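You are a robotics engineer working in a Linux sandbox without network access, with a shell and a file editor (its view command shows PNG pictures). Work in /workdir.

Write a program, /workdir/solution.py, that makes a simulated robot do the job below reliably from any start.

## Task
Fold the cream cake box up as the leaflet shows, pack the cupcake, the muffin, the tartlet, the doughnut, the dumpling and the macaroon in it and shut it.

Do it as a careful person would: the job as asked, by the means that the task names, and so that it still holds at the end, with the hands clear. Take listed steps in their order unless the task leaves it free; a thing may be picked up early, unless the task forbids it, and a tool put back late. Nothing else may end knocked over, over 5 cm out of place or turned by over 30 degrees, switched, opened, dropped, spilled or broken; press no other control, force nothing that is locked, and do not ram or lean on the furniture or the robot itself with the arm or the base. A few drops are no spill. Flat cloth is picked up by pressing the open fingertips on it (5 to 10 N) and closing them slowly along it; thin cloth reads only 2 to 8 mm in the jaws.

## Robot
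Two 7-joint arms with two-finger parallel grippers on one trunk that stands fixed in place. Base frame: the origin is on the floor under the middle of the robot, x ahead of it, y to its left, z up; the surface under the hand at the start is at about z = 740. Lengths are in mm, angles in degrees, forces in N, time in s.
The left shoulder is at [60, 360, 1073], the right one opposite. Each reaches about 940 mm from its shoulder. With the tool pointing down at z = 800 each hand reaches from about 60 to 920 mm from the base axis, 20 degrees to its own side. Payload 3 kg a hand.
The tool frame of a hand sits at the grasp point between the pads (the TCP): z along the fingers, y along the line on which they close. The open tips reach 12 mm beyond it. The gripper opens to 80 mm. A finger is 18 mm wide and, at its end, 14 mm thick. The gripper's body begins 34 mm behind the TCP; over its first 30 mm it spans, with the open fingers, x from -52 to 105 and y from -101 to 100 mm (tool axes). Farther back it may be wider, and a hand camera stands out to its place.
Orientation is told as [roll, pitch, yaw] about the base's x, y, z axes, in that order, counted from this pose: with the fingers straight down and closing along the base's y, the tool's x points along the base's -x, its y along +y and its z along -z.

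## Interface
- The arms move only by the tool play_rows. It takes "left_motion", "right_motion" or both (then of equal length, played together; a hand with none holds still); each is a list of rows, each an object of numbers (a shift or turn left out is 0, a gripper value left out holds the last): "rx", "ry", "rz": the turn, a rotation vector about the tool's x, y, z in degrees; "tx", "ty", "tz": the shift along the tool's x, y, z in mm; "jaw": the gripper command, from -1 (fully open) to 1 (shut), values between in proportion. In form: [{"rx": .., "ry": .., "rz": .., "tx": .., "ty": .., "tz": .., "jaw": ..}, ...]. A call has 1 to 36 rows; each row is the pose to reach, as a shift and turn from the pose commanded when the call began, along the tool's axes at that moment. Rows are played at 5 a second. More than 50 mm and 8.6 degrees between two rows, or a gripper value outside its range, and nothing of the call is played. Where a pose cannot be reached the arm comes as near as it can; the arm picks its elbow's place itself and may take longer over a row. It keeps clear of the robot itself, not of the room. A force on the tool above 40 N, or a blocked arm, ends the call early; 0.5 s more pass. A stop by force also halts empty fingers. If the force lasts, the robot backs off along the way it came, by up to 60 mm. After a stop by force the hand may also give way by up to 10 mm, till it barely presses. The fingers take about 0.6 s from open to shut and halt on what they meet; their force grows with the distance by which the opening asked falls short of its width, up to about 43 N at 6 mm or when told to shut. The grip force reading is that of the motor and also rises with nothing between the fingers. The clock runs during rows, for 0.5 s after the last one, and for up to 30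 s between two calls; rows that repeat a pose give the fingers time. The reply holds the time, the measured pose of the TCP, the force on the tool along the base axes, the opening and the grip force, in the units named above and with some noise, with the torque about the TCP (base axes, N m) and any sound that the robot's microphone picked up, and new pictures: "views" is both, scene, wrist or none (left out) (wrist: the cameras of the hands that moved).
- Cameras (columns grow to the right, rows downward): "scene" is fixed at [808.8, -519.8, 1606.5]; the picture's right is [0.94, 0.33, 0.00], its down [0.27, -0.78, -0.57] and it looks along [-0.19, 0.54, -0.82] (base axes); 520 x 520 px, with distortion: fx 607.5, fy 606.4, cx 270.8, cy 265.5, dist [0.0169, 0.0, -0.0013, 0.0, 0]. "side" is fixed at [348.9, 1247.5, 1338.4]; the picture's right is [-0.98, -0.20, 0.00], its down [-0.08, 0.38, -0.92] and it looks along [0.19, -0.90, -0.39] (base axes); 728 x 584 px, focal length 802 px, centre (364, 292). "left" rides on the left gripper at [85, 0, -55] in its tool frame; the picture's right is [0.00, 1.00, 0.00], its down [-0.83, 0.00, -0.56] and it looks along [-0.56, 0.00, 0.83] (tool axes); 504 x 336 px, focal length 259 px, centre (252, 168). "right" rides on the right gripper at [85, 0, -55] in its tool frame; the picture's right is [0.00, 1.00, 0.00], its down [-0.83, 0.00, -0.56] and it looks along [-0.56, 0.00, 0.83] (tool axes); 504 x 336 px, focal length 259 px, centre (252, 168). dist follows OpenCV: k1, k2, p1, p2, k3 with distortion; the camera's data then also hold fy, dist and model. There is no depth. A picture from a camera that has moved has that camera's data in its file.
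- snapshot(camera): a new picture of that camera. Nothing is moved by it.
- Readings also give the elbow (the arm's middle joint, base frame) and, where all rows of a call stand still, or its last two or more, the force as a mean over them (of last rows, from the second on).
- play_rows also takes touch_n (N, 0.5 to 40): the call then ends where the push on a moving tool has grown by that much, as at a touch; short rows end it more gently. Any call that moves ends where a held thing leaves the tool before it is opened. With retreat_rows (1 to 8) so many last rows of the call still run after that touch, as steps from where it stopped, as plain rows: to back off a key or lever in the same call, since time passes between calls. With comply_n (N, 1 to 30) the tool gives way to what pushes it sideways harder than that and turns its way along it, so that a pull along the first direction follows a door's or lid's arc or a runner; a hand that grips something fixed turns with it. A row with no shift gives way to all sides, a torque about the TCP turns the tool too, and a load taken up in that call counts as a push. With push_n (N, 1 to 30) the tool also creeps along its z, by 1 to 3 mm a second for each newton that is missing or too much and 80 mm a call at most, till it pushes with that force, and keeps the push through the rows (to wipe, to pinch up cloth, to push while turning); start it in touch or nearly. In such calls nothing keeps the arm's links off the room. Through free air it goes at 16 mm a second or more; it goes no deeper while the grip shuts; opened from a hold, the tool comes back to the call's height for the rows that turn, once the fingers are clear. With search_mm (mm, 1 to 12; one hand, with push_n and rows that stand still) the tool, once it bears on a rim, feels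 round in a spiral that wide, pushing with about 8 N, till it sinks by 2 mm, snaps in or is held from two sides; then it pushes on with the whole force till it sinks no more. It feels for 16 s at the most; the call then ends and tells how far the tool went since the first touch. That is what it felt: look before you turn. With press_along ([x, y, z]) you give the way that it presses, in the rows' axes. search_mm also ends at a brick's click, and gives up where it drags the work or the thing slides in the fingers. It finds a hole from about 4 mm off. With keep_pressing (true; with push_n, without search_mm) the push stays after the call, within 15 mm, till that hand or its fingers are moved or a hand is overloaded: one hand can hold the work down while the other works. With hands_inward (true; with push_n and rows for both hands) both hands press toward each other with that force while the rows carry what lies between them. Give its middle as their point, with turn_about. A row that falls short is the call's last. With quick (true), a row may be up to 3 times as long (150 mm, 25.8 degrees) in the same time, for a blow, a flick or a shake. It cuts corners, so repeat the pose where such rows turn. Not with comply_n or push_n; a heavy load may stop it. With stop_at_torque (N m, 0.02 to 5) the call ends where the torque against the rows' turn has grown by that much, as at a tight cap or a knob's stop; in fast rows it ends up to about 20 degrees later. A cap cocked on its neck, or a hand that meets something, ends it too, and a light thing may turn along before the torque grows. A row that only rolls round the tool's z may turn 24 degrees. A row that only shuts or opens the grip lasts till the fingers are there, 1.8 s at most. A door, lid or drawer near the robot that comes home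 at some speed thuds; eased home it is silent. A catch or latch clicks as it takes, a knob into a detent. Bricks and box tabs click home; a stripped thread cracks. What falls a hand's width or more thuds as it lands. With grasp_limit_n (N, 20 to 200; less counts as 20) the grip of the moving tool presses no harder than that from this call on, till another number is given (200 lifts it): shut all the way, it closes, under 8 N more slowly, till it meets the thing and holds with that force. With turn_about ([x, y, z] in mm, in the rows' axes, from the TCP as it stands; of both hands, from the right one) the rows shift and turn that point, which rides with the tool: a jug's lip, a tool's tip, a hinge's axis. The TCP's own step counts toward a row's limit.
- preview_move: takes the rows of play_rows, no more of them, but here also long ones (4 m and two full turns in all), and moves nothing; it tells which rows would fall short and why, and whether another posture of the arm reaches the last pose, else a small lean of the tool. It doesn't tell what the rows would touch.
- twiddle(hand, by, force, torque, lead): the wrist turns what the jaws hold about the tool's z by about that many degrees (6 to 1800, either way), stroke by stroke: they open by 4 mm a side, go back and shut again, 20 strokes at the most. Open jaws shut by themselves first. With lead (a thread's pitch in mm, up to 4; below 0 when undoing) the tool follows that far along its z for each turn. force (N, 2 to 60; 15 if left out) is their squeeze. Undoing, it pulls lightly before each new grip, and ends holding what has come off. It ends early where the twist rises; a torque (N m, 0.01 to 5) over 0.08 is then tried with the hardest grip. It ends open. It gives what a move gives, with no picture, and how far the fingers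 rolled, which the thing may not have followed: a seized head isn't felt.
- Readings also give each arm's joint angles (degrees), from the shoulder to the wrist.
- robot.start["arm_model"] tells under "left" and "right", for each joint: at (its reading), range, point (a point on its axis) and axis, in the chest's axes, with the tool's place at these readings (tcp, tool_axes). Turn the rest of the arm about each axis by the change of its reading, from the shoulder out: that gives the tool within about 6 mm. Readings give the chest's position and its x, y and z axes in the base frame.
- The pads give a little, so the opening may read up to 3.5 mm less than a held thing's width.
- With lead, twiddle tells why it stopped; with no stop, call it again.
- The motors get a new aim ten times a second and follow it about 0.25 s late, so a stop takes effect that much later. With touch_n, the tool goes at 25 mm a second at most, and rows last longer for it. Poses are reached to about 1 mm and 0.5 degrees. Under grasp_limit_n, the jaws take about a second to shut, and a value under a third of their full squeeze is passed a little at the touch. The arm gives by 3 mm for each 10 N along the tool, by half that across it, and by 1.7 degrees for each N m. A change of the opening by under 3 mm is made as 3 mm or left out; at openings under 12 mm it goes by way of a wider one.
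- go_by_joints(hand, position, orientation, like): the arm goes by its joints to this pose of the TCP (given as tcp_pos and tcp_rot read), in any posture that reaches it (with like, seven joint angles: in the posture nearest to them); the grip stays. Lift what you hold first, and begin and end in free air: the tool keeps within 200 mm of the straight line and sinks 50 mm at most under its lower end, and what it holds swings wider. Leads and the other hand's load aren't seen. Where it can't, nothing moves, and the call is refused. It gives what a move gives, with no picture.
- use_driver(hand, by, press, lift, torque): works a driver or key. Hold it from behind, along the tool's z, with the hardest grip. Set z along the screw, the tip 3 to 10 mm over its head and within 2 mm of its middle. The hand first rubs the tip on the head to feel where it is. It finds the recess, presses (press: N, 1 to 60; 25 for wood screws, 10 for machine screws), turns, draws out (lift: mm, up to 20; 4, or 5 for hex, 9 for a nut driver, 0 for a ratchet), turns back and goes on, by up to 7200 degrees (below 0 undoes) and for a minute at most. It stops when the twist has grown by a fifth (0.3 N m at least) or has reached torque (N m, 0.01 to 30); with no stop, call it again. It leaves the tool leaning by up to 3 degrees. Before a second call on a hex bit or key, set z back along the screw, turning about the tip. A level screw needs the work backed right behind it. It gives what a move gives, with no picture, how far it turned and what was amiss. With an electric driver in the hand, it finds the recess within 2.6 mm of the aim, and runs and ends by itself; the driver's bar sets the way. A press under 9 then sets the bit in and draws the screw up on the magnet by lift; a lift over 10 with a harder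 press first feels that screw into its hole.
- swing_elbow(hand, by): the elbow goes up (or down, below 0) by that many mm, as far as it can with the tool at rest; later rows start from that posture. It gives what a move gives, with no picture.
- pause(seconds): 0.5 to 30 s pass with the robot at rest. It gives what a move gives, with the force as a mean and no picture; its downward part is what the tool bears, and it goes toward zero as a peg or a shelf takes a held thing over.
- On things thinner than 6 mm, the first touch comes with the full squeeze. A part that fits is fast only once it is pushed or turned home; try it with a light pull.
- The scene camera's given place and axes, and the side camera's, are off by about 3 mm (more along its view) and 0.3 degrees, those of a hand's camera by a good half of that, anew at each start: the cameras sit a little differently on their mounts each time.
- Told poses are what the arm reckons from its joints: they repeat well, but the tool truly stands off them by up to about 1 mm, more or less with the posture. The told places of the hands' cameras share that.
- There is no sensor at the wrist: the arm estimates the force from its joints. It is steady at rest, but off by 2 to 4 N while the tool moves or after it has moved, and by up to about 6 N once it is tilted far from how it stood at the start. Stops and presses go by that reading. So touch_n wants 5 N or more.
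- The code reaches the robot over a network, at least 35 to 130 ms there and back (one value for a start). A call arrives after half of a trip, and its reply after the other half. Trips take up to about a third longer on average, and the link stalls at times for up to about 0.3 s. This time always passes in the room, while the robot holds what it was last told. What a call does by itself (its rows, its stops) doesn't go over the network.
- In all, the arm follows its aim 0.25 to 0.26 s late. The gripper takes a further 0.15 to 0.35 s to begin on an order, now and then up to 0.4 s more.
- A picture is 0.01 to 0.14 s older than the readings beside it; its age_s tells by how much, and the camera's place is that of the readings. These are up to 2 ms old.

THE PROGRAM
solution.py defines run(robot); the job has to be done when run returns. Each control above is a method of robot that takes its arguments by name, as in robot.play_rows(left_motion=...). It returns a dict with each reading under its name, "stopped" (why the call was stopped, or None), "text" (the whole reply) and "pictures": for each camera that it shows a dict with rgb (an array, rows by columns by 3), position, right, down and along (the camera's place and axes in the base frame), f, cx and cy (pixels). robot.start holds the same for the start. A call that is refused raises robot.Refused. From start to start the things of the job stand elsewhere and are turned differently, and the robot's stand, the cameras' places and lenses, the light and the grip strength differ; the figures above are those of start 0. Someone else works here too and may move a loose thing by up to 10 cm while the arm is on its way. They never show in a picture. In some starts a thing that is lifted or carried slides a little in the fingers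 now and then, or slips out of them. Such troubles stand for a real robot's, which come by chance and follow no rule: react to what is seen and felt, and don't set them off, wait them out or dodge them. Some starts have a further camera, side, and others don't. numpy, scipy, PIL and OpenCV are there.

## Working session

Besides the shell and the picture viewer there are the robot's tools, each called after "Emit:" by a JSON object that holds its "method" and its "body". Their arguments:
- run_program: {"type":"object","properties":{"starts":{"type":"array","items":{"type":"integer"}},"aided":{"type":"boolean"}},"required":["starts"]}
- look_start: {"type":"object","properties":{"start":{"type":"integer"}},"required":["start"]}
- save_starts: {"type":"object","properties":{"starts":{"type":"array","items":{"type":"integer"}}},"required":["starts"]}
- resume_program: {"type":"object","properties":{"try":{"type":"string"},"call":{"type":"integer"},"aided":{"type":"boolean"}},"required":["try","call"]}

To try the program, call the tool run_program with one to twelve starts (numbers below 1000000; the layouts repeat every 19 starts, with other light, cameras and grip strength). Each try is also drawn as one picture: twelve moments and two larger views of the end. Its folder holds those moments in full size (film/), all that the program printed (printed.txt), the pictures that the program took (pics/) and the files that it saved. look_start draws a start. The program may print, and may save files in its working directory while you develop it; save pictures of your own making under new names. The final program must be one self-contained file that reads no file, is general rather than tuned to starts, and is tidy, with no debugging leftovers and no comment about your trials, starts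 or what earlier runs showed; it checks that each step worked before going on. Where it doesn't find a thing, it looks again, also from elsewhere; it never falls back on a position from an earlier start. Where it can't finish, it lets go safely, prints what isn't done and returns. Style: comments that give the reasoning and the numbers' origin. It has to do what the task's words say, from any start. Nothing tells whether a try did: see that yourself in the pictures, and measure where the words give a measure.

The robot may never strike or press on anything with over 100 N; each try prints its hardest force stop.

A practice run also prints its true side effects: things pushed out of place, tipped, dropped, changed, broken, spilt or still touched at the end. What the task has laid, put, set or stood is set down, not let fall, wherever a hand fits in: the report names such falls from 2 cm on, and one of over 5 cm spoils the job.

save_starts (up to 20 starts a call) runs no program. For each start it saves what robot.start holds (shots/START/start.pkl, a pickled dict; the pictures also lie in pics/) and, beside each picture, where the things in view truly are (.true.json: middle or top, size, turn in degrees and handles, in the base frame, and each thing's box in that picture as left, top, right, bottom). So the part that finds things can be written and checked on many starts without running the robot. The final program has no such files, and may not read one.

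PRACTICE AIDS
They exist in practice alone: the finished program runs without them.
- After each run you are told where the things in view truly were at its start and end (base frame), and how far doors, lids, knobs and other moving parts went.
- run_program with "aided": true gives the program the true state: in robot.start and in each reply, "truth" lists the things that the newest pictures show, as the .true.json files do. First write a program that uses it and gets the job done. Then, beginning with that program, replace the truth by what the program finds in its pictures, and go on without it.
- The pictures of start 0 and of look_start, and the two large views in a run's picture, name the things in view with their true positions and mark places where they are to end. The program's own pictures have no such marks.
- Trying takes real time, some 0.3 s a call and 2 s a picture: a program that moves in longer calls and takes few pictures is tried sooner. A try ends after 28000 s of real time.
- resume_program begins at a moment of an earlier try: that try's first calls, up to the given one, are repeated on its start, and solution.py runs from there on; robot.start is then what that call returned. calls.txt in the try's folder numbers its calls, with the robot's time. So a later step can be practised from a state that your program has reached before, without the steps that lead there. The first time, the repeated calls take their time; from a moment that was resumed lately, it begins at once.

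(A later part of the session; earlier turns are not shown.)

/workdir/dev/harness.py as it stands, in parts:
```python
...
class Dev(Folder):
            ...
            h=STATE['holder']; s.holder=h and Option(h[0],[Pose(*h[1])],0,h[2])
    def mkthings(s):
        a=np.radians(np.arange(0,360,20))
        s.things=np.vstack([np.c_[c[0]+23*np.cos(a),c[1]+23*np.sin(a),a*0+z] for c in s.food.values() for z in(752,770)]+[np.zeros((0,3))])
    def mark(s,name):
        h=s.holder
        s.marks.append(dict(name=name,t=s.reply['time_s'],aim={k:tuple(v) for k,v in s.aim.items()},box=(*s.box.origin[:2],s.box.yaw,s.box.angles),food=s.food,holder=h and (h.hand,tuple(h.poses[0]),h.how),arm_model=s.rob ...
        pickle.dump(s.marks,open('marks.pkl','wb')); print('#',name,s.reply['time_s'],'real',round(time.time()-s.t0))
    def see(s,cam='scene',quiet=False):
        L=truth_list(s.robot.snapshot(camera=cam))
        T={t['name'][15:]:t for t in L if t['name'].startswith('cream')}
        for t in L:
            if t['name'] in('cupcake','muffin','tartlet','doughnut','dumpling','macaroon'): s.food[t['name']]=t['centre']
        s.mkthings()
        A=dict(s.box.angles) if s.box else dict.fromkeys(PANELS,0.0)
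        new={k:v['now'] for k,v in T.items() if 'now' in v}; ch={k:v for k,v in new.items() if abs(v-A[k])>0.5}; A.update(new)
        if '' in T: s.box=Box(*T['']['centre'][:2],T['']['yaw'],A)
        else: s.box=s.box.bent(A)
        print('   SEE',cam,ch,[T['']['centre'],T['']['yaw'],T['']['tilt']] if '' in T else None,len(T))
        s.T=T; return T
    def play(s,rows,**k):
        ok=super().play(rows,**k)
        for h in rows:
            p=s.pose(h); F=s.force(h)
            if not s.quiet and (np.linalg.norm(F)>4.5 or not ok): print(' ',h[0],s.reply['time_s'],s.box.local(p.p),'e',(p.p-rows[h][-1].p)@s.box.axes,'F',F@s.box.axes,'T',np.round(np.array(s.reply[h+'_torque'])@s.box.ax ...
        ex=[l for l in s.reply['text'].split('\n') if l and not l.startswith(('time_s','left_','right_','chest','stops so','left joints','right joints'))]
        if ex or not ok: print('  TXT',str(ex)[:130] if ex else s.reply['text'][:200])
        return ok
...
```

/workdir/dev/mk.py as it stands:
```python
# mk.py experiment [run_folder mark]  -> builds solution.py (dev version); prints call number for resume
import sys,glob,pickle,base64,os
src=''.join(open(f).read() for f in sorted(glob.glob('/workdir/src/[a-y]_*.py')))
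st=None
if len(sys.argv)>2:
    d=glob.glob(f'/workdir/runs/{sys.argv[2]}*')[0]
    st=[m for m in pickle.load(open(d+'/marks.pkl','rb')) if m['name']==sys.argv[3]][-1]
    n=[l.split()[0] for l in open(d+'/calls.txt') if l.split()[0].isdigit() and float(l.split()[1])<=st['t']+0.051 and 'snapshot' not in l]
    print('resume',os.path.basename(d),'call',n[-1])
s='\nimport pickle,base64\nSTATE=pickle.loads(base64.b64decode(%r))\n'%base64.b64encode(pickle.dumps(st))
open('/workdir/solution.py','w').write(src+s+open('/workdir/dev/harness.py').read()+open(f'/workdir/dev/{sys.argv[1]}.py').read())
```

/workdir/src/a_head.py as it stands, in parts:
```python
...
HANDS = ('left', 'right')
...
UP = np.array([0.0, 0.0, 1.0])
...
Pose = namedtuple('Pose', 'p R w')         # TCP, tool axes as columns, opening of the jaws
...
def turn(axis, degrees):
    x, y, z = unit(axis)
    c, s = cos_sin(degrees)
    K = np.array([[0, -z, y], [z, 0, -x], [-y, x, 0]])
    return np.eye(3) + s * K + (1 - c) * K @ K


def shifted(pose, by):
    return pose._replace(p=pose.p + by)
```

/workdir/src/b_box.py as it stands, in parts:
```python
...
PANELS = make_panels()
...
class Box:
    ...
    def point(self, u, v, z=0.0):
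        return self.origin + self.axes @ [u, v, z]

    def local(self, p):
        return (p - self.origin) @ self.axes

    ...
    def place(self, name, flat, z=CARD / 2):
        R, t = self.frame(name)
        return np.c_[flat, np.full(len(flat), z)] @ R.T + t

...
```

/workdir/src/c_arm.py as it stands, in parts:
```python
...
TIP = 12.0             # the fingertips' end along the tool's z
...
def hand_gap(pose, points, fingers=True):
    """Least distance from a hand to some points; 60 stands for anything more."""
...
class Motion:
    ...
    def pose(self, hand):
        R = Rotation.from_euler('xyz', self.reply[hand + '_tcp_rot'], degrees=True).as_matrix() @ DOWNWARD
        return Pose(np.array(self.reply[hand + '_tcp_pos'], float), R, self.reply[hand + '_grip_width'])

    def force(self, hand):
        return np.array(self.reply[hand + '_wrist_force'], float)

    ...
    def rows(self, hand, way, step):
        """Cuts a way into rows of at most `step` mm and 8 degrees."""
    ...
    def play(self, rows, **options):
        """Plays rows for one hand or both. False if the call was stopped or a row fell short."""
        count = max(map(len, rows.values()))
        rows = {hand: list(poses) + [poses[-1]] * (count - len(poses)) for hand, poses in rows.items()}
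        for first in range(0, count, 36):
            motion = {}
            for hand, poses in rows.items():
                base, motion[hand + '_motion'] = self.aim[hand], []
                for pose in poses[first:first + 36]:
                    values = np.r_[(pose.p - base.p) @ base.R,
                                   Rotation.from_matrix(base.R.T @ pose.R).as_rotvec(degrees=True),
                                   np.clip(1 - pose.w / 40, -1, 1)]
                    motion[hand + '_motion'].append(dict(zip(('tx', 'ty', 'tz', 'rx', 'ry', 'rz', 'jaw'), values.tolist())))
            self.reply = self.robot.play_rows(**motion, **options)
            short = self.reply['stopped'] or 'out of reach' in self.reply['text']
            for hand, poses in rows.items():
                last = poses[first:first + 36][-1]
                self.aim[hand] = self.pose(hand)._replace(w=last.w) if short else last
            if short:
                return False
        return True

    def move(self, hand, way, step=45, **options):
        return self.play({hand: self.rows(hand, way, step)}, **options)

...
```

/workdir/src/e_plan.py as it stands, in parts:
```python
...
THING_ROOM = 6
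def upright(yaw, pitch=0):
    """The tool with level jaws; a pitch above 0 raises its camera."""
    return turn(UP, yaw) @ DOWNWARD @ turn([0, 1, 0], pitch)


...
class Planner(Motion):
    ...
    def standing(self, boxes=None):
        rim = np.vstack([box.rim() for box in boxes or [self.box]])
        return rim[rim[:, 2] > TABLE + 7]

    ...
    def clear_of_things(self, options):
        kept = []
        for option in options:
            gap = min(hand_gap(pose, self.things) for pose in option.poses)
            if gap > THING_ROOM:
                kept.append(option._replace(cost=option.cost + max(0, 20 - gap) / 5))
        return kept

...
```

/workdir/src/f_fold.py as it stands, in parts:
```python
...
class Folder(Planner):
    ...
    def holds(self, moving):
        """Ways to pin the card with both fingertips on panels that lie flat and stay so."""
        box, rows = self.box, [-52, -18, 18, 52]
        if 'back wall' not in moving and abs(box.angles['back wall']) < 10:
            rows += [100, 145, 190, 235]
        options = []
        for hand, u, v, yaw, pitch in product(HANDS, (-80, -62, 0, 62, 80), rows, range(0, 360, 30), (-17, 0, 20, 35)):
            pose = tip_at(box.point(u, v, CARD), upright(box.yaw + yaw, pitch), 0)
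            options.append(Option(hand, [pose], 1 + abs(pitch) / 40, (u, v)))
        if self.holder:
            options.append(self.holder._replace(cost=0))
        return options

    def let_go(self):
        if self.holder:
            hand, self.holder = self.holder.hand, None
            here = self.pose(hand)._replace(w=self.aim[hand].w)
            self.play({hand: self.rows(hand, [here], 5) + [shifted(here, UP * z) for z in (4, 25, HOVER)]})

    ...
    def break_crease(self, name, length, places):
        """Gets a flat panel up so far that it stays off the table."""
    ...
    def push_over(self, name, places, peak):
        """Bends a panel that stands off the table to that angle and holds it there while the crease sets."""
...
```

```bash
cd /workdir
cat > dev/x7.py <<'E'
def run(robot):
    d=Dev(robot); d.see('right'); h='right'
    P=d.aim[h]
    def go(dz,w,n=2):
        p=shifted(P,UP*dz)._replace(w=w)
        d.play({h:d.rows(h,[p],2)+[p]*n}); print(dz,w,d.reply['right_grip_width'],d.reply['right_grip_force']); d.see(h)
        return d.box.angles['wall top']>82
    go(-4,0) or go(-8,0) or go(0,0) or go(0,9.7,4) or go(6,9.7) or go(-4,9.7)
    d.mark('pinched')
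    go(0,d.aim[h].w); go(0,26,4)
    d.move(h,[shifted(d.aim[h],UP*80)],20); d.see(h); d.see('scene'); d.mark('rolled')
E
python3 dev/mk.py x7 044 "pinched"
```

```text
resume 044_start0 call 201
```

Emit:
{"method": "resume_program", "body": {"try": "044_start0", "call": 201, "aided": true}}

```text
start 0: the program ran to its end; ended at 370 s after 20 calls; force stops 0; side effects: order box lid is still touched; picture: runs/045_start0/film.png
truly, at the start (base frame, mm): cream cake box middle [572.0, 117.0, 741.0], turned 1.0 degrees; cupcake middle [590.0, -228.0, 754.0], turned -3.0 degrees; cream cake box inside top [572.0, 119.0, 743.0], turned 1.0 degrees; muffin middle [720.0, -254.0, 755.0], turned -153.0 degrees; tartlet middle [611.0, -96.0, 752.0], turned 5.0 degrees; doughnut middle [448.0, -168.0, 754.0], turned 89.0 degrees; dumpling middle [528.0, -154.0, 755.0], turned -11.0 degrees; macaroon middle [733.0, -76.0, 755.0], turned 81.0 degrees; cream cake box left side middle [452.0, 115.0, 741.0], turned to 0.0 degrees (shut 90.0, open 0.0); cream cake box back wall middle [570.0, 215.0, 741.0], turned to -0.0 degrees (shut 90.0, open 0.0); cream cake box left back ear middle [450.0, 212.0, 741.0], turned to 0.0 degrees (shut 90.0, open 0.0); cream cake box front wall middle [574.0, 19.0, 741.0], turned to -0.0 degrees (shut 90.0, open 0.0); cream cake box left front ear middle [454.0, 14.0, 741.0], turned to -0.0 degrees (shut 90.0, open 0.0); cream cake box lid middle [569.0, 308.0, 741.0], turned to 0.0 degrees (shut 90.0, open 0.0); cream cake box left lid wing middle [458.0, 309.0, 741.0], turned to 0.0 degrees (shut 90.0, open 0.0); cream cake box wall top middle [575.0, -6.0, 741.0], turned to -0.0 degrees (shut 90.0, open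 0.0)
truly, at the end (base frame, mm): cream cake box middle [578.0, 113.0, 742.0], turned -2.0 degrees; cupcake middle [590.0, -228.0, 754.0], turned -3.0 degrees; cream cake box inside top [578.0, 115.0, 743.0], turned -2.0 degrees; muffin middle [720.0, -254.0, 755.0], turned -153.0 degrees; tartlet middle [611.0, -96.0, 752.0], turned 5.0 degrees; doughnut middle [448.0, -168.0, 754.0], turned 89.0 degrees; dumpling middle [528.0, -154.0, 755.0], turned -11.0 degrees; macaroon middle [733.0, -76.0, 755.0], turned 81.0 degrees; cream cake box lid middle [584.0, 304.0, 741.0], turned to 0.2 degrees (shut 90.0, open 0.0); cream cake box inner wall middle [575.0, 32.0, 788.0], turned to 60.4 degrees (shut 90.0, open 0.0); cream cake box wall top middle [574.0, 11.0, 779.0], turned to 50.1 degrees (shut 90.0, open 0.0); cream cake box lid flap middle [587.0, 393.0, 742.0], turned to 0.4 degrees (shut 90.0, open 0.0); cream cake box front wall middle [575.0, 23.0, 759.0], turned to 52.2 degrees (shut 90.0, open 0.0); cream cake box back wall middle [581.0, 211.0, 742.0], turned to -0.2 degrees (shut 90.0, open 0.0); cream cake box left lid wing middle [474.0, 311.0, 742.0], turned to 0.2 degrees (shut 90.0, open 0.0); cream cake box right front ear middle [651.0, 35.0, 767.0], turned to 84.2 degrees (shut 90.0, open 0.0)
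truly, parts that move: cream cake box left side turns from 90 (shut) to 0 (open) degrees: 0 at the start, 0 to 89.9 on the way, 87.7 at the end; cream cake box back wall turns from 90 (shut) to 0 (open) degrees: -0 at the start, -0.2 to 1.7 on the way, -0.2 at the end; cream cake box left back ear turns from 90 (shut) to 0 (open) degrees: 0 at the start, 0 to 0 on the way, 0 at the end; cream cake box front wall turns from 90 (shut) to 0 (open) degrees: -0 at the start, -0 to 90.1 on the way, 52.2 at the end; cream cake box left front ear turns from 90 (shut) to 0 (open) degrees: -0 at the start, -0 to -0 on the way, -0 at the end; cream cake box lid turns from 90 (shut) to 0 (open) degrees: 0 at the start, 0 to 0.8 on the way, 0.2 at the end; cream cake box left lid wing turns from 90 (shut) to 0 (open) degrees: 0 at the start, 0 to 0.2 on the way, 0.2 at the end; cream cake box wall top turns from 90 (shut) to 0 (open) degrees: -0 at the start, -0 to 95.2 on the way, 50.1 at the end
   SEE right {} [[579.0, 122.0, 742.0], -2.0, 0] 10
  r 355.5 [ -7.2 -73.5  23.3] e [ 0.7 -0.5  6.3] F [-1.  -5.  14.2] T [0. 1. 0.] w 9.0 | oF [-0.8 -0.1  0.6]
-4 0 9.0 43.1
   SEE right {} [[579.0, 122.0, 742.0], -2.0, 0] 10
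  r 356.9 [ -7.  -73.2  23.3] e [ 0.9 -0.2 10.3] F [-4.5 -6.5 22.5] T [0. 2. 0.] w 9.0 | oF [-0.6 -0.2  0.5]
-8 0 9.0 43.0
   SEE right {} [[579.0, 122.0, 742.0], -2.0, 0] 10
  r 358.7 [ -7.  -73.2  23.2] e [ 0.9 -0.2  2.2] F [ 1.5 -0.8  5.9] T [1. 1. 1.] w 9.0 | oF [-0.9 -0.2  1. ]
0 0 9.0 42.9
   SEE right {} [[579.0, 122.0, 742.0], -2.0, 0] 10
0 9.7 10.6 8.6
   SEE right {'inner wall': 107.4} [[579.0, 121.0, 742.0], -2.0, 0] 10
6 9.7 10.6 7.2
   SEE right {'lid': 0.8} [[578.0, 121.0, 744.0], -2.0, 1] 10
  r 365.1 [ -6.5 -71.9  22.1] e [0.5 0.1 5.1] F [-1.4 -3.6 12.5] T [ 3.  0. -0.] w 10.6 | oF [-0.6 -0.1  0.7]
-4 9.7 10.6 7.6
   SEE right {'lid': 0.0} [[579.0, 121.0, 741.0], -2.0, 0] 10
# pinched 365.1 real 25
  r 366.5 [ -8. -72.  22.] e [ 0. -0.  1.] F [ 1.1 -0.5  5.5] T [ 3. -0. -1.] w 10.6 | oF [-1.  -0.1  1.1]
0 9.7 10.6 7.7
   SEE right {} [[578.0, 121.0, 741.0], -2.0, 0] 10
0 26 25.6 0.2
   SEE right {'inner wall': 88.1, 'front wall': 87.8, 'wall top': 68.9, 'left side': 87.7} [[578.0, 115.0, 742.0], -2.0, 0] 10
   SEE right {'inner wall': 60.4, 'wall top': 50.1, 'front wall': 52.3} [[578.0, 113.0, 742.0], -2.0, 0] 10
   SEE scene {'right front ear': 84.2} [[578.0, 113.0, 742.0], -2.0, 0] 10
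# rolled 369.9 real 35
```

```bash
cd /workdir; cat > dev/x7.py <<'E'
def run(robot):
    d=Dev(robot); d.see('right'); h='right'; d.quiet=True
    P=d.aim[h]; eu=d.box.axes[:,0]
    def go(dz,w,n=2,yaw=0,roll=0,dv=0,k=1):
        p=Pose(P.p+UP*dz+dv*d.box.axes[:,1],turn(UP,yaw)@turn(eu,roll)@P.R,w); a=d.aim[h]
        rows=d.rows(h,[p],2)
        if k>1:
            rv=Rotation.from_matrix(p.R@a.R.T).as_rotvec()
            rows=[Pose(a.p+(p.p-a.p)*s,Rotation.from_rotvec(rv*s).as_matrix()@a.R,w) for s in np.arange(1,k+1)/k]
        d.play({h:rows+[p]*n}); T=d.see(h)
        A=d.box.angles; a,t,i=[A[k] for k in('front wall','wall top','inner wall')]
        print((dz,w,yaw,roll),'w',d.reply['right_grip_width'],d.reply['right_grip_force'],'F',d.force(h)@d.box.axes,a,t,i,'tab',np.round(d.box.local(d.box.place('inner wall',np.array([[50,-170.3]]))[0]),2).tolist())
        return t>82
    (go(0,6.6,4) or go(-6,6.6) or go(-6,9.7,4) or go(-6,9.7,yaw=9,k=10) or go(-6,9.7,k=10) or go(-6,0,4) or go(-6,0,roll=-5,dv=2,k=6) or go(-6,0,roll=5,dv=-2,k=10)
     or go(-6,0,yaw=12,k=12) or go(0,0))
    d.mark('pinched')
    go(0,d.aim[h].w); go(0,26,4)
    d.move(h,[shifted(d.aim[h],UP*80)],20); d.see(h); d.see('scene'); d.mark('rolled')
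E
python3 - <<'E'
s=open('/workdir/dev/harness.py').read()
s=s.replace("        print('   SEE'","        if not s.quiet: print('   SEE'")
open('/workdir/dev/harness.py','w').write(s)
E
python3 dev/mk.py x7 045 "pinched"
```

```text
resume 045_start0 call 213
```

Emit:
{"method": "resume_program", "body": {"try": "045_start0", "call": 213, "aided": true}}

```text
start 0: the program ran to its end; ended at 394 s after 28 calls; force stops 0; side effects: order box lid is still touched; picture: runs/046_start0/film.png
truly, at the start (base frame, mm): cream cake box middle [572.0, 117.0, 741.0], turned 1.0 degrees; cupcake middle [590.0, -228.0, 754.0], turned -3.0 degrees; cream cake box inside top [572.0, 119.0, 743.0], turned 1.0 degrees; muffin middle [720.0, -254.0, 755.0], turned -153.0 degrees; tartlet middle [611.0, -96.0, 752.0], turned 5.0 degrees; doughnut middle [448.0, -168.0, 754.0], turned 89.0 degrees; dumpling middle [528.0, -154.0, 755.0], turned -11.0 degrees; macaroon middle [733.0, -76.0, 755.0], turned 81.0 degrees; cream cake box left side middle [452.0, 115.0, 741.0], turned to 0.0 degrees (shut 90.0, open 0.0); cream cake box back wall middle [570.0, 215.0, 741.0], turned to -0.0 degrees (shut 90.0, open 0.0); cream cake box left back ear middle [450.0, 212.0, 741.0], turned to 0.0 degrees (shut 90.0, open 0.0); cream cake box front wall middle [574.0, 19.0, 741.0], turned to -0.0 degrees (shut 90.0, open 0.0); cream cake box left front ear middle [454.0, 14.0, 741.0], turned to -0.0 degrees (shut 90.0, open 0.0); cream cake box lid middle [569.0, 308.0, 741.0], turned to 0.0 degrees (shut 90.0, open 0.0); cream cake box left lid wing middle [458.0, 309.0, 741.0], turned to 0.0 degrees (shut 90.0, open 0.0); cream cake box wall top middle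 [575.0, -6.0, 741.0], turned to -0.0 degrees (shut 90.0, open 0.0)
truly, at the end (base frame, mm): cream cake box middle [578.0, 122.0, 742.0], turned -1.0 degrees; cupcake middle [590.0, -228.0, 754.0], turned -3.0 degrees; cream cake box inside top [578.0, 124.0, 743.0], turned -1.0 degrees; muffin middle [720.0, -254.0, 755.0], turned -153.0 degrees; tartlet middle [611.0, -96.0, 752.0], turned 5.0 degrees; doughnut middle [448.0, -168.0, 754.0], turned 89.0 degrees; dumpling middle [528.0, -154.0, 755.0], turned -11.0 degrees; macaroon middle [733.0, -76.0, 755.0], turned 81.0 degrees; cream cake box lid middle [581.0, 314.0, 741.0], turned to 0.1 degrees (shut 90.0, open 0.0); cream cake box wall top middle [576.0, 49.0, 785.0], turned to 77.9 degrees (shut 90.0, open 0.0); cream cake box inner wall middle [576.0, 53.0, 765.0], turned to 100.9 degrees (shut 90.0, open 0.0); cream cake box front wall middle [576.0, 46.0, 763.0], turned to 89.5 degrees (shut 90.0, open 0.0); cream cake box back wall middle [580.0, 221.0, 742.0], turned to -0.1 degrees (shut 90.0, open 0.0); cream cake box lid flap middle [583.0, 402.0, 742.0], turned to 1.4 degrees (shut 90.0, open 0.0); cream cake box left lid wing middle [471.0, 319.0, 742.0], turned to 0.2 degrees (shut 90.0, open 0.0); cream cake box right lid wing middle [692.0, 314.0, 742.0], turned to 0.1 degrees (shut 90.0, open 0.0)
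truly, parts that move: cream cake box left side turns from 90 (shut) to 0 (open) degrees: 0 at the start, 0 to 0 on the way, 0 at the end; cream cake box back wall turns from 90 (shut) to 0 (open) degrees: -0 at the start, -6.5 to 0.2 on the way, -0.1 at the end; cream cake box left back ear turns from 90 (shut) to 0 (open) degrees: 0 at the start, 0 to 0 on the way, 0 at the end; cream cake box front wall turns from 90 (shut) to 0 (open) degrees: -0 at the start, -0 to 90.6 on the way, 89.5 at the end; cream cake box left front ear turns from 90 (shut) to 0 (open) degrees: -0 at the start, -0 to -0 on the way, -0 at the end; cream cake box lid turns from 90 (shut) to 0 (open) degrees: 0 at the start, 0 to 2.2 on the way, 0.1 at the end; cream cake box left lid wing turns from 90 (shut) to 0 (open) degrees: 0 at the start, 0 to 0.2 on the way, 0.2 at the end; cream cake box wall top turns from 90 (shut) to 0 (open) degrees: -0 at the start, -0 to 79.5 on the way, 77.9 at the end
   SEE right {} [[579.0, 121.0, 741.0], -2.0, 0] 10
(0, 6.6, 0, 0) w 9.3 17.3 F [-1.2 -2.6 10.9] 89.9 70.8 109.3 tab [50.0, -70.25, 2.71]
(-6, 6.6, 0, 0) w 9.3 18.0 F [-5.  -6.1 21.9] 90.0 77.1 103.4 tab [50.0, -70.35, 2.0]
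(-6, 9.7, 0, 0) w 10.2 2.6 F [ 0.9 -0.4  1.6] 89.5 77.8 101.3 tab [50.0, -69.27, 1.98]
(-6, 9.7, 9, 0) w 11.2 11.2 F [ 0.3 -0.6  8.2] 89.6 79.4 101.1 tab [50.0, -70.3, 1.78]
  TXT ['stopped in row 9 (right hand): the held thing left the tool; the commanded pose is now the measured one']
(-6, 9.7, 0, 0) w 9.3 43.1 F [ 0.7 -0.9  3. ] 89.6 79.5 101.1 tab [50.0, -70.38, 1.77]
(-6, 0, 0, 0) w 9.3 43.1 F [ 0.9 -1.4  8.6] 89.6 79.5 101.1 tab [50.0, -70.38, 1.77]
  TXT ['heard: click, click']
(-6, 0, 0, -5) w 9.3 42.9 F [ 1.6 -1.5  9.1] 90.6 79.4 101.1 tab [50.0, -70.3, 1.67]
(-6, 0, 0, 5) w 9.3 42.3 F [1.1 6.1 7.9] 89.6 78.3 102.2 tab [50.0, -70.33, 1.9]
(-6, 0, 12, 0) w 9.3 43.1 F [-0.6 -1.3  7.9] 89.8 78.3 102.2 tab [50.0, -70.32, 1.88]
(0, 0, 0, 0) w 9.3 43.2 F [-1.8 -0.6 -0.2] 89.6 78.3 102.2 tab [50.0, -70.33, 1.9]
# pinched 389.3 real 52
(0, 0, 0, 0) w 9.3 43.2 F [-1.8 -0.6 -0.3] 89.6 78.3 102.2 tab [50.0, -70.33, 1.9]
(0, 26, 0, 0) w 26.2 0.0 F [-1.3 -0.8  0. ] 89.5 77.9 100.9 tab [50.0, -69.03, 1.98]
# rolled 394.0 real 61
```

```bash
cd /workdir
python3 - <<'E'
s=open('src/f_fold.py').read()
s=s.replace("rows += [100, 145, 190, 235]","rows += [100, 138, 172, 205, 240]").replace("(-80, -62, 0, 62, 80)","(-80, -55, 0, 55, 80)")
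open('src/f_fold.py','w').write(s)
E
cat > dev/x8.py <<'E'
def run(robot):
    d=Dev(robot); d.see('right'); h='right'
    R=upright(d.box.yaw)
    top=lambda z:Pose(d.box.point(0,-73,z+TIP),R,0)
    d.move(h,[top(70)]*3,20); d.move(h,[top(49)],20); d.move(h,[top(36)],2); d.see(h); d.move(h,[top(48)],4); d.move(h,[top(90)],30); d.see(h)
    d.let_go(); d.mark('seated')
    for n,P in(('left lid wing',(-30,0,30)),('right lid wing',(-30,0,30)),('lid flap',(-55,0,55))):
        d.break_crease(n,PANELS[n].length,P); d.mark(n+' break')
        d.push_over(n,P,152); d.mark(n)
E
python3 dev/mk.py x8 046 "rolled"
```

```text
resume 046_start0 call 239
```

Emit:
{"method": "resume_program", "body": {"try": "046_start0", "call": 239, "aided": true}}

```text
start 0: the program crashed; ended at 505 s after 71 calls; force stops 1, the hardest at 51 N; side effects: order box lid is still touched; picture: runs/047_start0/film.png
truly, at the start (base frame, mm): cream cake box middle [572.0, 117.0, 741.0], turned 1.0 degrees; cupcake middle [590.0, -228.0, 754.0], turned -3.0 degrees; cream cake box inside top [572.0, 119.0, 743.0], turned 1.0 degrees; muffin middle [720.0, -254.0, 755.0], turned -153.0 degrees; tartlet middle [611.0, -96.0, 752.0], turned 5.0 degrees; doughnut middle [448.0, -168.0, 754.0], turned 89.0 degrees; dumpling middle [528.0, -154.0, 755.0], turned -11.0 degrees; macaroon middle [733.0, -76.0, 755.0], turned 81.0 degrees; cream cake box left side middle [452.0, 115.0, 741.0], turned to 0.0 degrees (shut 90.0, open 0.0); cream cake box back wall middle [570.0, 215.0, 741.0], turned to -0.0 degrees (shut 90.0, open 0.0); cream cake box left back ear middle [450.0, 212.0, 741.0], turned to 0.0 degrees (shut 90.0, open 0.0); cream cake box front wall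 middle [574.0, 19.0, 741.0], turned to -0.0 degrees (shut 90.0, open 0.0); cream cake box left front ear middle [454.0, 14.0, 741.0], turned to -0.0 degrees (shut 90.0, open 0.0); cream cake box lid middle [569.0, 308.0, 741.0], turned to 0.0 degrees (shut 90.0, open 0.0); cream cake box left lid wing middle [458.0, 309.0, 741.0], turned to 0.0 degrees (shut 90.0, open 0.0); cream cake box wall top middle [575.0, -6.0, 741.0], turned to -0.0 degrees (shut 90.0, open 0.0)
truly, at the end (base frame, mm): cream cake box middle [578.0, 106.0, 742.0], turned 2.0 degrees; cupcake middle [590.0, -228.0, 754.0], turned -3.0 degrees; cream cake box inside top [578.0, 108.0, 743.0], turned 2.0 degrees; muffin middle [720.0, -254.0, 755.0], turned -153.0 degrees; tartlet middle [611.0, -96.0, 752.0], turned 5.0 degrees; doughnut middle [448.0, -168.0, 754.0], turned 89.0 degrees; dumpling middle [528.0, -154.0, 755.0], turned -11.0 degrees; macaroon middle [733.0, -76.0, 755.0], turned 81.0 degrees; cream cake box left lid wing middle [459.0, 296.0, 742.0], turned to 0.2 degrees (shut 90.0, open 0.0); cream cake box right lid wing middle [681.0, 304.0, 742.0], turned to 0.1 degrees (shut 90.0, open 0.0); cream cake box lid flap middle [567.0, 386.0, 742.0], turned to 1.3 degrees (shut 90.0, open 0.0); cream cake box lid middle [570.0, 297.0, 741.0], turned to -0.0 degrees (shut 90.0, open 0.0); cream cake box left back ear middle [500.0, 180.0, 763.0], turned to 81.9 degrees (shut 90.0, open 0.0); cream cake box back wall middle [574.0, 204.0, 742.0], turned to -0.0 degrees (shut 90.0, open 0.0); cream cake box right back ear middle [650.0, 182.0, 763.0], turned to 90.8 degrees (shut 90.0, open 0.0); cream cake box left side middle [479.0, 102.0, 763.0], turned to 89.7 degrees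 (shut 90.0, open 0.0)
truly, parts that move: cream cake box left side turns from 90 (shut) to 0 (open) degrees: 0 at the start, 0 to 89.7 on the way, 89.7 at the end; cream cake box back wall turns from 90 (shut) to 0 (open) degrees: -0 at the start, -6.5 to -0 on the way, -0 at the end; cream cake box left back ear turns from 90 (shut) to 0 (open) degrees: 0 at the start, 0 to 83.5 on the way, 81.9 at the end; cream cake box front wall turns from 90 (shut) to 0 (open) degrees: -0 at the start, -0 to 90.6 on the way, 89.4 at the end; cream cake box left front ear turns from 90 (shut) to 0 (open) degrees: -0 at the start, -0 to -0 on the way, -0 at the end; cream cake box lid turns from 90 (shut) to 0 (open) degrees: 0 at the start, 0 to 2.2 on the way, -0 at the end; cream cake box left lid wing turns from 90 (shut) to 0 (open) degrees: 0 at the start, 0 to 0.2 on the way, 0.2 at the end; cream cake box wall top turns from 90 (shut) to 0 (open) degrees: -0 at the start, -0 to 81 on the way, 81 at the end
50.5 230.   17.7] e [ 8.7  5.9 11.6] F [13.   9.3 28.7] T [-2.  0. -1.] w 0.0 | oF [-2.3 -2.3  2. ]
  l 467.0 [ 72.4 240.2  18.2] e [-0.1 -1.  -0.6] F [-0.9 -2.   5.6] T [ 1. -3. -1.] w 0.0 | oF [-0.1 -1.2  1.8]
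   SEE right {} [[576.0, 107.0, 742.0], 2.0, 0] 10
   SEE right {} [[576.0, 107.0, 742.0], 2.0, 0] 10
  r 471.4 [-94.1 177.7  19.6] e [ 1.7 -2.4  6. ] F [-0.  -1.3  9.4] T [-7. -2.  1.] w 75.8 | oF [-0.5 -1.6  5.3]
  l 476.4 [ 68.5 239.4  18. ] e [2.7 1.9 2.5] F [ 2.6  3.5 13.9] T [ 1. -2.  2.] w 0.0 | oF [-1.7 -1.1  0.6]
  l 477.9 [ 62.3 235.5  17.9] e [4.3 2.4 5.6] F [ 6.2  3.2 19. ] T [ 1. -3.  2.] w 0.0 | oF [-2.8 -0.7  0.2]
  l 479.3 [ 57.1 233.3  17.7] e [6.5 4.4 8.4] F [ 9.1  6.6 26.7] T [ 2. -1.  0.] w 0.0 | oF [-2.6 -0.4  1. ]
  r 480.7 [-43.5 181.6  29. ] e [-0.3 -1.7 -1.7] F [-4.8 -2.4 -2.4] T [ 2. -3. -1.] w 75.8 | oF [12.6  7.7 29.1]
  l 480.7 [ 51.3 230.3  17.9] e [ 8.2  5.7 11.7] F [12.6  7.7 29.1] T [-4.  2.  2.] w 0.0 | oF [-4.8 -2.4 -2.4]
  l 484.2 [ 73.8 241.3  18.2] e [-0.  -0.7 -0.6] F [-3.1 -0.1  4.4] T [-1. -5.  2.] w 0.0 | oF [ 0.3 -0.5  2.1]
   SEE right {} [[577.0, 107.0, 742.0], 2.0, 0] 10
   SEE right {} [[577.0, 107.0, 742.0], 2.0, 0] 10
  r 488.8 [-94.2 177.7  19.7] e [ 1.6 -2.4  6.1] F [1.5 1.8 9.7] T [-7.  0.  4.] w 75.8 | oF [-2.5 -0.2  3.7]
  l 493.8 [ 67.7 239.7  17.9] e [2.8 2.2 2.4] F [ 4.6  1.6 11.8] T [-0. -2.  1.] w 0.0 | oF [-1.3 -0.6  1.5]
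  l 495.4 [ 61.9 236.5  18.2] e [5.  3.5 5.9] F [ 3.7  3.5 18.7] T [ 2. -5.  1.] w 0.0 | oF [-1.6 -1.   2.4]
  l 496.9 [ 55.6 233.3  17.6] e [6.6 4.8 8.6] F [ 7.3  7.4 24.9] T [ 0. -4. -0.] w 0.0 | oF [-1.2  1.   3. ]
  l 498.5 [ 49.3 229.8  17.8] e [ 8.3  6.  12. ] F [10.3  8.4 30.4] T [-2. -2.  0.] w 0.0 | oF [-2.6 -1.4  0.6]
  l 502.0 [ 72.8 241.7  18.1] e [-0.  -0.3 -0.7] F [-3.6  1.1  8.1] T [-3. -5.  2.] w 0.0 | oF [-0.3 -0.4  0.8]
   SEE right {} [[578.0, 106.0, 742.0], 2.0, 0] 10
   SEE right {} [[578.0, 106.0, 742.0], 2.0, 0] 10
Traceback (most recent call last):
  File "solution.py", line 752, in run
    d.break_crease(n,PANELS[n].length,P); d.mark(n+' break')
    ~~~~~~~~~~~~~~^^^^^^^^^^^^^^^^^^^^^^
  File "solution.py", line 620, in break_crease
    raise GiveUp(f'the {name} does not come up')
<run_path>.GiveUp: the left lid wing does not come up
```

```bash
cd /workdir; head -22 runs/047_start0/printed.txt | cut -c1-170
```

```text
   SEE right {} [[578.0, 122.0, 742.0], -1.0, 0] 10
  r 398.1 [  0.4 -71.2  57.9] e [0.4 1.8 9.9] F [-6.2 -3.2 21.2] T [1. 1. 1.] w 0.0 | oF [-0.5  0.7 -0.1]
   SEE right {'wall top': 80.5, 'inner wall': 98.4, 'front wall': 90.6} [[578.0, 123.0, 741.0], -1.0, 0] 10
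   SEE right {'front wall': 89.4} [[579.0, 123.0, 742.0], -1.0, 0] 10
# seated 402.7 real 11
  PAIR ('right', 90, -16) [30, 1, -16] hold ('left', 90, 35) (80, 240) 2.9 s
   SEE right {'left side': 88.8, 'right side': 88.8} [[579.0, 123.0, 742.0], -1.0, 0] 10
  r 422.3 [-96.  180.8  18.3] e [-0.2  0.6  4.7] F [ 0.1 -2.4  9.1] T [-4. -2.  1.] w 75.8 | oF [ 0.6 -0.1  1.4]
  l 425.4 [ 74.9 237.8  18.1] e [ 7.5  2.2 17.8] F [1.7 1.9 5.4] T [ 1. -3.  2.] w 0.0 | oF [-0.6 -1.3  1.7]
  l 426.9 [ 68.7 234.1  17.9] e [ 9.5  2.6 21.1] F [ 4.6  3.7 12.3] T [-0. -1. -0.] w 0.0 | oF [-2.4 -0.8  1.3]
  l 428.5 [ 62.6 231.4  17.5] e [10.8  3.7 23.9] F [ 5.4  4.4 16.8] T [-1. -3.  3.] w 0.0 | oF [-1.5 -0.5  1.3]
  r 430.2 [-49.4 183.6  27.7] e [-2.9  0.6 -1.4] F [-7.  -2.8  1.2] T [ 3. -5. -1.] w 75.8 | oF [11.4  5.8 23.7]
  l 430.2 [ 57.  228.8  17.9] e [13.   5.2 27.6] F [11.4  5.8 23.7] T [-0.  1.  3.] w 0.0 | oF [-7.  -2.8  1.2]
  r 431.9 [-49.  192.4  37.7] e [-9.1  9.9 -3.9] F [-1.4 -2.   1.8] T [ 4. -2.  1.] w 75.8 | oF [0.2 0.9 4.1]
  l 431.9 [ 58.3 229.5  18.8] e [-16.9 -10.2  15.2] F [0.2 0.9 4.1] T [ 1. -3.  0.] w 0.0 | oF [-1.4 -2.   1.8]
  TXT ['stopped in row 6 (right hand): the force on the tool passed its limit at 51 N (the readings are from after the stop) (hand on th
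   SEE right {'left back ear': 81.9, 'left side': 89.6} [[570.0, 111.0, 741.0], 0.0, 0] 10
   SEE right {} [[570.0, 111.0, 742.0], 0.0, 0] 10
  r 436.1 [-94.3 178.4  19.3] e [ 1.5 -1.7  5.7] F [1.4 2.7 7.2] T [-4.  0.  2.] w 75.8 | oF [0.6 0.2 4.8]
  l 441.2 [ 65.5 238.3  18.1] e [2.3 2.3 2.7] F [ 4.1  3.  12.5] T [ 1. -1.  2.] w 0.0 | oF [-2.1 -0.3  0.1]
  l 442.8 [ 59.5 234.8  18. ] e [3.9 2.9 5.8] F [ 5.3  4.2 18.6] T [ 1. -4.  2.] w 0.0 | oF [-1.3 -0.3  0.4]
  l 444.4 [ 53.5 231.7  17.8] e [5.9 4.2 8.9] F [ 7.3  4.9 24.2] T [ 3. -3.  1.] w 0.0 | oF [-1.6 -0.3  1.6]
```

```bash
cd /workdir
python3 - <<'E'
s=open('src/c_arm.py').read()
s=s.replace('''            if short:
                return False
''','''            if 'limit' in (self.reply['stopped'] or ''):        # an overload lets both hands go slack
                self.aim = {hand: self.pose(hand)._replace(w=self.aim[hand].w) for hand in HANDS}
            if short:
                return False
''')
open('src/c_arm.py','w').write(s)
s=open('src/e_plan.py').read()
s=s.replace('''        kept = []
        for option in options:
            gap = min(hand_gap(pose, self.things) for pose in option.poses)
            if gap > THING_ROOM:''','''        kept, walls = [], self.standing()
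        for option in options:
            gap = min(hand_gap(pose, self.things) for pose in option.poses)
            if gap > THING_ROOM and min(hand_gap(pose, walls, False) for pose in option.poses) > 1:''')
open('src/e_plan.py','w').write(s)
s=open('dev/harness.py').read()
s=s.replace("    def mkthings(s):","""            for k in HANDS:
                if np.linalg.norm(s.force(k))<5 and np.linalg.norm(s.aim[k].p-s.pose(k).p)>3: s.aim[k]=s.pose(k)._replace(w=s.aim[k].w); print('resync',k)
    def mkthings(s):""")
open('dev/harness.py','w').write(s)
E
cat > dev/x8.py <<'E'
def run(robot):
    d=Dev(robot); d.see('right')
    for n,P in(('left lid wing',(-30,0,30)),('right lid wing',(-30,0,30)),('lid flap',(-55,0,55))):
        d.break_crease(n,PANELS[n].length,P); d.mark(n+' break')
        d.push_over(n,P,152); d.mark(n)
E
python3 dev/mk.py x8 047 "seated"
```

```text
resume 047_start0 call 248
```

Emit:
{"method": "resume_program", "body": {"try": "047_start0", "call": 248, "aided": true}}

```text
start 0: the program crashed; ended at 503 s after 66 calls; force stops 2, the hardest at 40 N; side effects: none; picture: runs/048_start0/film.png
truly, at the start (base frame, mm): cream cake box middle [572.0, 117.0, 741.0], turned 1.0 degrees; cupcake middle [590.0, -228.0, 754.0], turned -3.0 degrees; cream cake box inside top [572.0, 119.0, 743.0], turned 1.0 degrees; muffin middle [720.0, -254.0, 755.0], turned -153.0 degrees; tartlet middle [611.0, -96.0, 752.0], turned 5.0 degrees; doughnut middle [448.0, -168.0, 754.0], turned 89.0 degrees; dumpling middle [528.0, -154.0, 755.0], turned -11.0 degrees; macaroon middle [733.0, -76.0, 755.0], turned 81.0 degrees; cream cake box left side middle [452.0, 115.0, 741.0], turned to 0.0 degrees (shut 90.0, open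 0.0); cream cake box back wall middle [570.0, 215.0, 741.0], turned to -0.0 degrees (shut 90.0, open 0.0); cream cake box left back ear middle [450.0, 212.0, 741.0], turned to 0.0 degrees (shut 90.0, open 0.0); cream cake box front wall middle [574.0, 19.0, 741.0], turned to -0.0 degrees (shut 90.0, open 0.0); cream cake box left front ear middle [454.0, 14.0, 741.0], turned to -0.0 degrees (shut 90.0, open 0.0); cream cake box lid middle [569.0, 308.0, 741.0], turned to 0.0 degrees (shut 90.0, open 0.0); cream cake box left lid wing middle [458.0, 309.0, 741.0], turned to 0.0 degrees (shut 90.0, open 0.0); cream cake box wall top middle [575.0, -6.0, 741.0], turned to -0.0 degrees (shut 90.0, open 0.0)
truly, at the end (base frame, mm): cream cake box middle [633.0, 111.0, 742.0], turned -12.0 degrees; cupcake middle [590.0, -228.0, 754.0], turned -3.0 degrees; cream cake box inside top [634.0, 113.0, 743.0], turned -12.0 degrees; muffin middle [720.0, -254.0, 755.0], turned -153.0 degrees; tartlet middle [611.0, -96.0, 752.0], turned 5.0 degrees; doughnut middle [448.0, -168.0, 754.0], turned 89.0 degrees; dumpling middle [528.0, -154.0, 755.0], turned -11.0 degrees; macaroon middle [733.0, -76.0, 755.0], turned 81.0 degrees; cream cake box left lid wing middle [564.0, 323.0, 742.0], turned to -0.0 degrees (shut 90.0, open 0.0); cream cake box left back ear middle [575.0, 201.0, 763.0], turned to 83.5 degrees (shut 90.0, open 0.0); cream cake box back wall middle [653.0, 207.0, 742.0], turned to -0.0 degrees (shut 90.0, open 0.0); cream cake box lid middle [672.0, 298.0, 742.0], turned to 0.0 degrees (shut 90.0, open 0.0); cream cake box left side middle [536.0, 131.0, 763.0], turned to 88.7 degrees (shut 90.0, open 0.0); cream cake box right back ear middle [722.0,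 171.0, 762.0], turned to 82.2 degrees (shut 90.0, open 0.0); cream cake box lid flap middle [690.0, 385.0, 742.0], turned to 1.3 degrees (shut 90.0, open 0.0); cream cake box inner wall middle [619.0, 43.0, 764.0], turned to 97.9 degrees (shut 90.0, open 0.0)
truly, parts that move: cream cake box left side turns from 90 (shut) to 0 (open) degrees: 0 at the start, 0 to 88.8 on the way, 88.7 at the end; cream cake box back wall turns from 90 (shut) to 0 (open) degrees: -0 at the start, -0.1 to -0 on the way, -0 at the end; cream cake box left back ear turns from 90 (shut) to 0 (open) degrees: 0 at the start, 0 to 83.5 on the way, 83.5 at the end; cream cake box front wall turns from 90 (shut) to 0 (open) degrees: -0 at the start, -0 to 90.6 on the way, 89.4 at the end; cream cake box left front ear turns from 90 (shut) to 0 (open) degrees: -0 at the start, -0 to -0 on the way, -0 at the end; cream cake box lid turns from 90 (shut) to 0 (open) degrees: 0 at the start, 0 to 0.1 on the way, 0 at the end; cream cake box left lid wing turns from 90 (shut) to 0 (open) degrees: 0 at the start, 0 to 0.2 on the way, -0 at the end; cream cake box wall top turns from 90 (shut) to 0 (open) degrees: -0 at the start, -0 to 81 on the way, 81 at the end
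168.3  19. ] e [ 1.4 -6.7  2.3] F [-1.8  7.3  1.6] T [-5. -4. -2.] w 76.2 | oF [ 0.1 -5.8  1.7]
  l 490.0 [-83.9 168.   19.3] e [ 1.8 -7.   2.6] F [-0.8  6.1  1.5] T [-4. -1. -1.] w 76.2 | oF [ 0.4 -4.1  1.5]
  l 491.0 [-81.6 167.5  19.4] e [ 1.1 -7.5  2.7] F [-1.7  5.7  1.3] T [-3. -4. -1.] w 76.2 | oF [ 0.2 -3.5  1.4]
  l 492.6 [-78.2 165.   19.2] e [-3.8  3.4 -0.4] F [ 0.6  0.5 -1. ] T [ 0.  1. -1.] w 76.2 | oF [1.1 0.9 0.7]
  r 492.6 [-52.8  95.3  45.2] e [ 4.5 -3.8 -1.4] F [1.1 0.9 0.7] T [ 2. -1.  1.] w 0.0 | oF [ 0.6  0.5 -1. ]
  TXT ['stopped in row 6 (left hand): the arm was blocked (hand on the other arm); the commanded pose is now the measured one']
  l 494.6 [-75.7 163.5  19.9] e [-6.5 13.4 -2.7] F [-1.9  1.1  0.5] T [ 0. -2.  1.] w 76.2 | oF [-0.3 -0.1  2.2]
  r 494.6 [-53.3  96.8  46.8] e [ 14.5 -11.3   0.3] F [-0.3 -0.1  2.2] T [ 1. -1.  3.] w 0.0 | oF [-1.9  1.1  0.5]
  TXT ['stopped in row 8 (left hand): the arm was blocked (hand on the other arm); the commanded pose is now the measured one']
  l 497.4 [-72.2 160.1  20.5] e [-4.5  9.8 -2.4] F [-15.6  23.8   0.1] T [-14. -11. -10.] w 76.2 | oF [ 15.  -22.3   4.3]
  r 497.4 [-53.6  97.6  48.3] e [ 13.1 -10.6   0.3] F [ 15.  -22.3   4.3] T [13.  6.  6.] w 0.0 | oF [-15.6  23.8   0.1]
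  l 498.2 [-72.1 159.8  20.3] e [-6.7 13.2 -3.5] F [-0.4  2.9  1.4] T [-1. -1. -0.] w 76.2 | oF [0.4 0.9 1.9]
  r 498.2 [-53.7  97.5  48. ] e [ 16.7 -13.9  -0.4] F [0.4 0.9 1.9] T [-0. -2.  0.] w 0.0 | oF [-0.4  2.9  1.4]
  TXT ['stopped in row 2 (left hand): the arm was blocked (hand on the other arm); the commanded pose is now the measured one']
  l 500.8 [-68.9 166.9  30.3] e [-4.7 -1.5 -2.2] F [-15.8  -1.9   0. ] T [  4. -14.  -9.] w 76.2 | oF [14.8  4.6  2.8]
  r 500.8 [-36.1  86.   48.4] e [ 7.8 -1.5  2.9] F [14.8  4.6  2.8] T [-1.  7. -4.] w 0.0 | oF [-15.8  -1.9   0. ]
   SEE left {} [[633.0, 111.0, 742.0], -12.0, 0] 10
   SEE left {} [[633.0, 111.0, 742.0], -12.0, 0] 10
Traceback (most recent call last):
  File "solution.py", line 752, in run
    d.break_crease(n,PANELS[n].length,P); d.mark(n+' break')
    ~~~~~~~~~~~~~~^^^^^^^^^^^^^^^^^^^^^^
  File "solution.py", line 622, in break_crease
    raise GiveUp(f'the {name} does not come up')
<run_path>.GiveUp: the left lid wing does not come up
```

```bash
cd /workdir; head -16 runs/048_start0/printed.txt | cut -c1-170
```

```text
resync left
   SEE right {} [[579.0, 123.0, 742.0], -1.0, 0] 10
  PAIR ('left', -90, 0) [30, -1, 0] hold ('right', 60, -17) (55, 52) 2.7 s
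  r 413.4 [56.9 56.3 42.6] e [ 2.9  3.4 39.8] F [0.3 0.4 2.2] T [ 1. -2. -0.] w 0.6 | oF [-1.2  0.8  1.3]
  TXT ['stopped in row 3 (right hand): the force on the tool passed its limit at 40 N (the readings are from after the stop); the comman
   SEE left {'right back ear': 82.2, 'right side': 91.8} [[595.0, 129.0, 742.0], -4.0, 0] 10
  l 417.8 [-95.  174.5  14. ] e [ 0.7 -0.5  2.3] F [-2.   1.   6.8] T [-0. -0.  1.] w 75.8 | oF [-0.1  0.2  1.7]
  l 425.0 [-68.8 160.6  19.8] e [-1.9  4.5 -1.3] F [-7.1 14.7  0.4] T [-9. -7. -2.] w 76.2 | oF [  8.  -15.5   3.1]
  r 425.0 [19.5 65.9 42. ] e [ 6.6 -6.5  0.3] F [  8.  -15.5   3.1] T [ 9.  3. 10.] w 0.0 | oF [-7.1 14.7  0.4]
  l 426.9 [-65.9 158.8  21.2] e [-4.5  9.  -2.4] F [-14.1  25.1  -1.6] T [-16. -11.  -9.] w 76.2 | oF [ 14.1 -26.    3.5]
  r 426.9 [15.6 67.8 42.4] e [ 11.5 -11.6   0.9] F [ 14.1 -26.    3.5] T [16.  9. 17.] w 0.0 | oF [-14.1  25.1  -1.6]
  l 428.3 [-64.1 157.6  22.5] e [-5.2 11.  -2.3] F [-18.7  31.6  -3.6] T [-23. -14. -10.] w 76.2 | oF [ 18.  -31.7   3.4]
  r 428.3 [13.7 68.7 43.3] e [ 14.  -14.    1.9] F [ 18.  -31.7   3.4] T [19. 10. 20.] w 0.0 | oF [-18.7  31.6  -3.6]
   SEE left {} [[604.0, 124.0, 742.0], -6.0, 0] 10
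   SEE left {} [[604.0, 124.0, 742.0], -6.0, 0] 10
  l 436.7 [-95.1 174.4  14. ] e [ 0.6 -0.6  2.3] F [-0.   2.3  7.3] T [ 0. -1.  1.] w 75.8 | oF [0.8 0.2 1.9]
```

```bash
cd /workdir
cat dev/top.py; python3 - <<'E'
import json,numpy as np
for n in range(19):
    L=json.load(open(f'/workdir/shots/{n}/pics/000_scene.true.json'))['things']
    b=[t for t in L if t['name']=='cream cake box'][0]; a=np.radians(b['yaw']); R=np.array([[np.cos(a),-np.sin(a)],[np.sin(a),np.cos(a)]]); c=np.array(b['centre'][:2])
    P=[((np.array(t['centre'][:2])-c)@R).round().astype(int).tolist() for t in L if not t['name'].startswith('cream')]
    P.sort(key=lambda p:-p[1])
    d=lambda u,v:int(np.linalg.norm(c+R@[u,v]-[60,-360]))
    print(n,c,b['yaw'],'R:',d(-100,0),d(0,-60),d(-95,175),P)
E
```

```text
import sys,json,pickle; sys.path.insert(0,'dev')
from ortho import *
ims=[]
for s in range(19):
    d=pickle.load(open(f'shots/{s}/start.pkl','rb'))
    T={x['name']:x for x in json.load(open(f'shots/{s}/pics/000_scene.true.json'))['things']}
    b=T['cream cake box']; a=np.radians(b['yaw'])
    v,u=np.meshgrid(np.arange(420,-520,-2.4),np.arange(330,-280,-2.4))
    P=np.stack([b['centre'][0]+u*np.cos(a)-v*np.sin(a),b['centre'][1]+u*np.sin(a)+v*np.cos(a),u*0+741],-1)
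    c=d['pictures']['scene']; q=proj(c,P).astype(np.float32)-0.5
    im=cv2.remap(c['rgb'],q[...,0],q[...,1],cv2.INTER_LINEAR)[:,:,::-1].copy()
    cv2.putText(im,f"{s} {b['centre'][:2]} {b['yaw']}",(5,15),0,0.5,(0,0,255),2); ims.append(im)
ims.append(ims[0]*0)
cv2.imwrite('dev/a.png',np.vstack([np.hstack(ims[i*4:i*4+4]) for i in range(5)]))
0 [572. 117.] 1.0 R: 628 661 770 [[158, -196], [35, -214], [-49, -270], [-129, -283], [12, -345], [142, -374]]
1 [552. 118.] -9.0 R: 631 638 790 [[144, -244], [12, -270], [117, -335], [52, -440], [-97, -465], [-19, -497]]
2 [508. 101.] 3.0 R: 573 603 718 [[210, -43], [198, -133], [-105, -184], [50, -239], [-90, -292], [131, -296]]
3 [700. 170.] -16.0 R: 778 782 938 [[-10, -242], [141, -242], [-93, -300], [32, -306], [211, -371], [-22, -413]]
4 [584. 150.] 0.0 R: 663 690 808 [[-19, -233], [64, -233], [-118, -270], [28, -339], [-107, -361], [9, -441]]
5 [465. 131.] -8.0 R: 590 586 755 [[292, 105], [170, -172], [-79, -232], [40, -265], [180, -272], [237, -359], [31, -362]]
6 [501. 270.] -22.0 R: 752 710 927 [[255, -155], [148, -211], [260, -277], [78, -304], [128, -397], [216, -404]]
7 [522. 244.] 43.0 R: 662 752 720 [[-206, -52], [-224, -180], [-149, -220], [-65, -231], [-124, -345], [-265, -359]]
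8 [662. 133.] -3.0 R: 707 739 848 [[-228, -177], [-133, -202], [5, -249], [-64, -304], [65, -326], [-152, -358]]
9 [585. 302.] 24.0 R: 757 818 864 [[-220, -168], [-100, -216], [-261, -266], [-183, -290], [-55, -331], [-125, -464]]
10 [636.  63.] -12.0 R: 652 671 804 [[231, -214], [-96, -239], [8, -253], [143, -287], [-91, -365], [12, -428]]
11 [644. 217.] -1.0 R: 754 779 900 [[94, -237], [-23, -242], [61, -328], [149, -331], [170, -410], [55, -454]]
12 [446. 203.] 10.0 R: 616 641 765 [[324, 47], [159, -210], [60, -238], [-56, -238], [11, -317], [202, -319], [-137, -360]]
13 [542. 266.] 20.0 R: 707 759 827 [[-131, -187], [136, -277], [-12, -286], [-10, -403], [-130, -408], [60, -446]]
14 [567. 172.] 3.0 R: 665 695 809 [[-130, -188], [4, -266], [141, -286], [-140, -315], [-96, -448], [9, -490]]
15 [577. 132.] -4.0 R: 650 670 801 [[279, -2], [-90, -226], [-167, -263], [128, -278], [8, -302], [-109, -394], [-74, -473]]
16 [598. 219.] -15.0 R: 748 737 915 [[-96, -256], [40, -282], [133, -323], [-48, -341], [42, -417], [118, -494]]
17 [511. 198.] -24.0 R: 698 659 872 [[376, 96], [189, -158], [318, -179], [22, -219], [213, -301], [43, -327], [257, -365]]
18 [466. 209.] -11.0 R: 663 644 834 [[213, -170], [124, -208], [11, -266], [241, -368], [158, -396], [58, -421]]
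```

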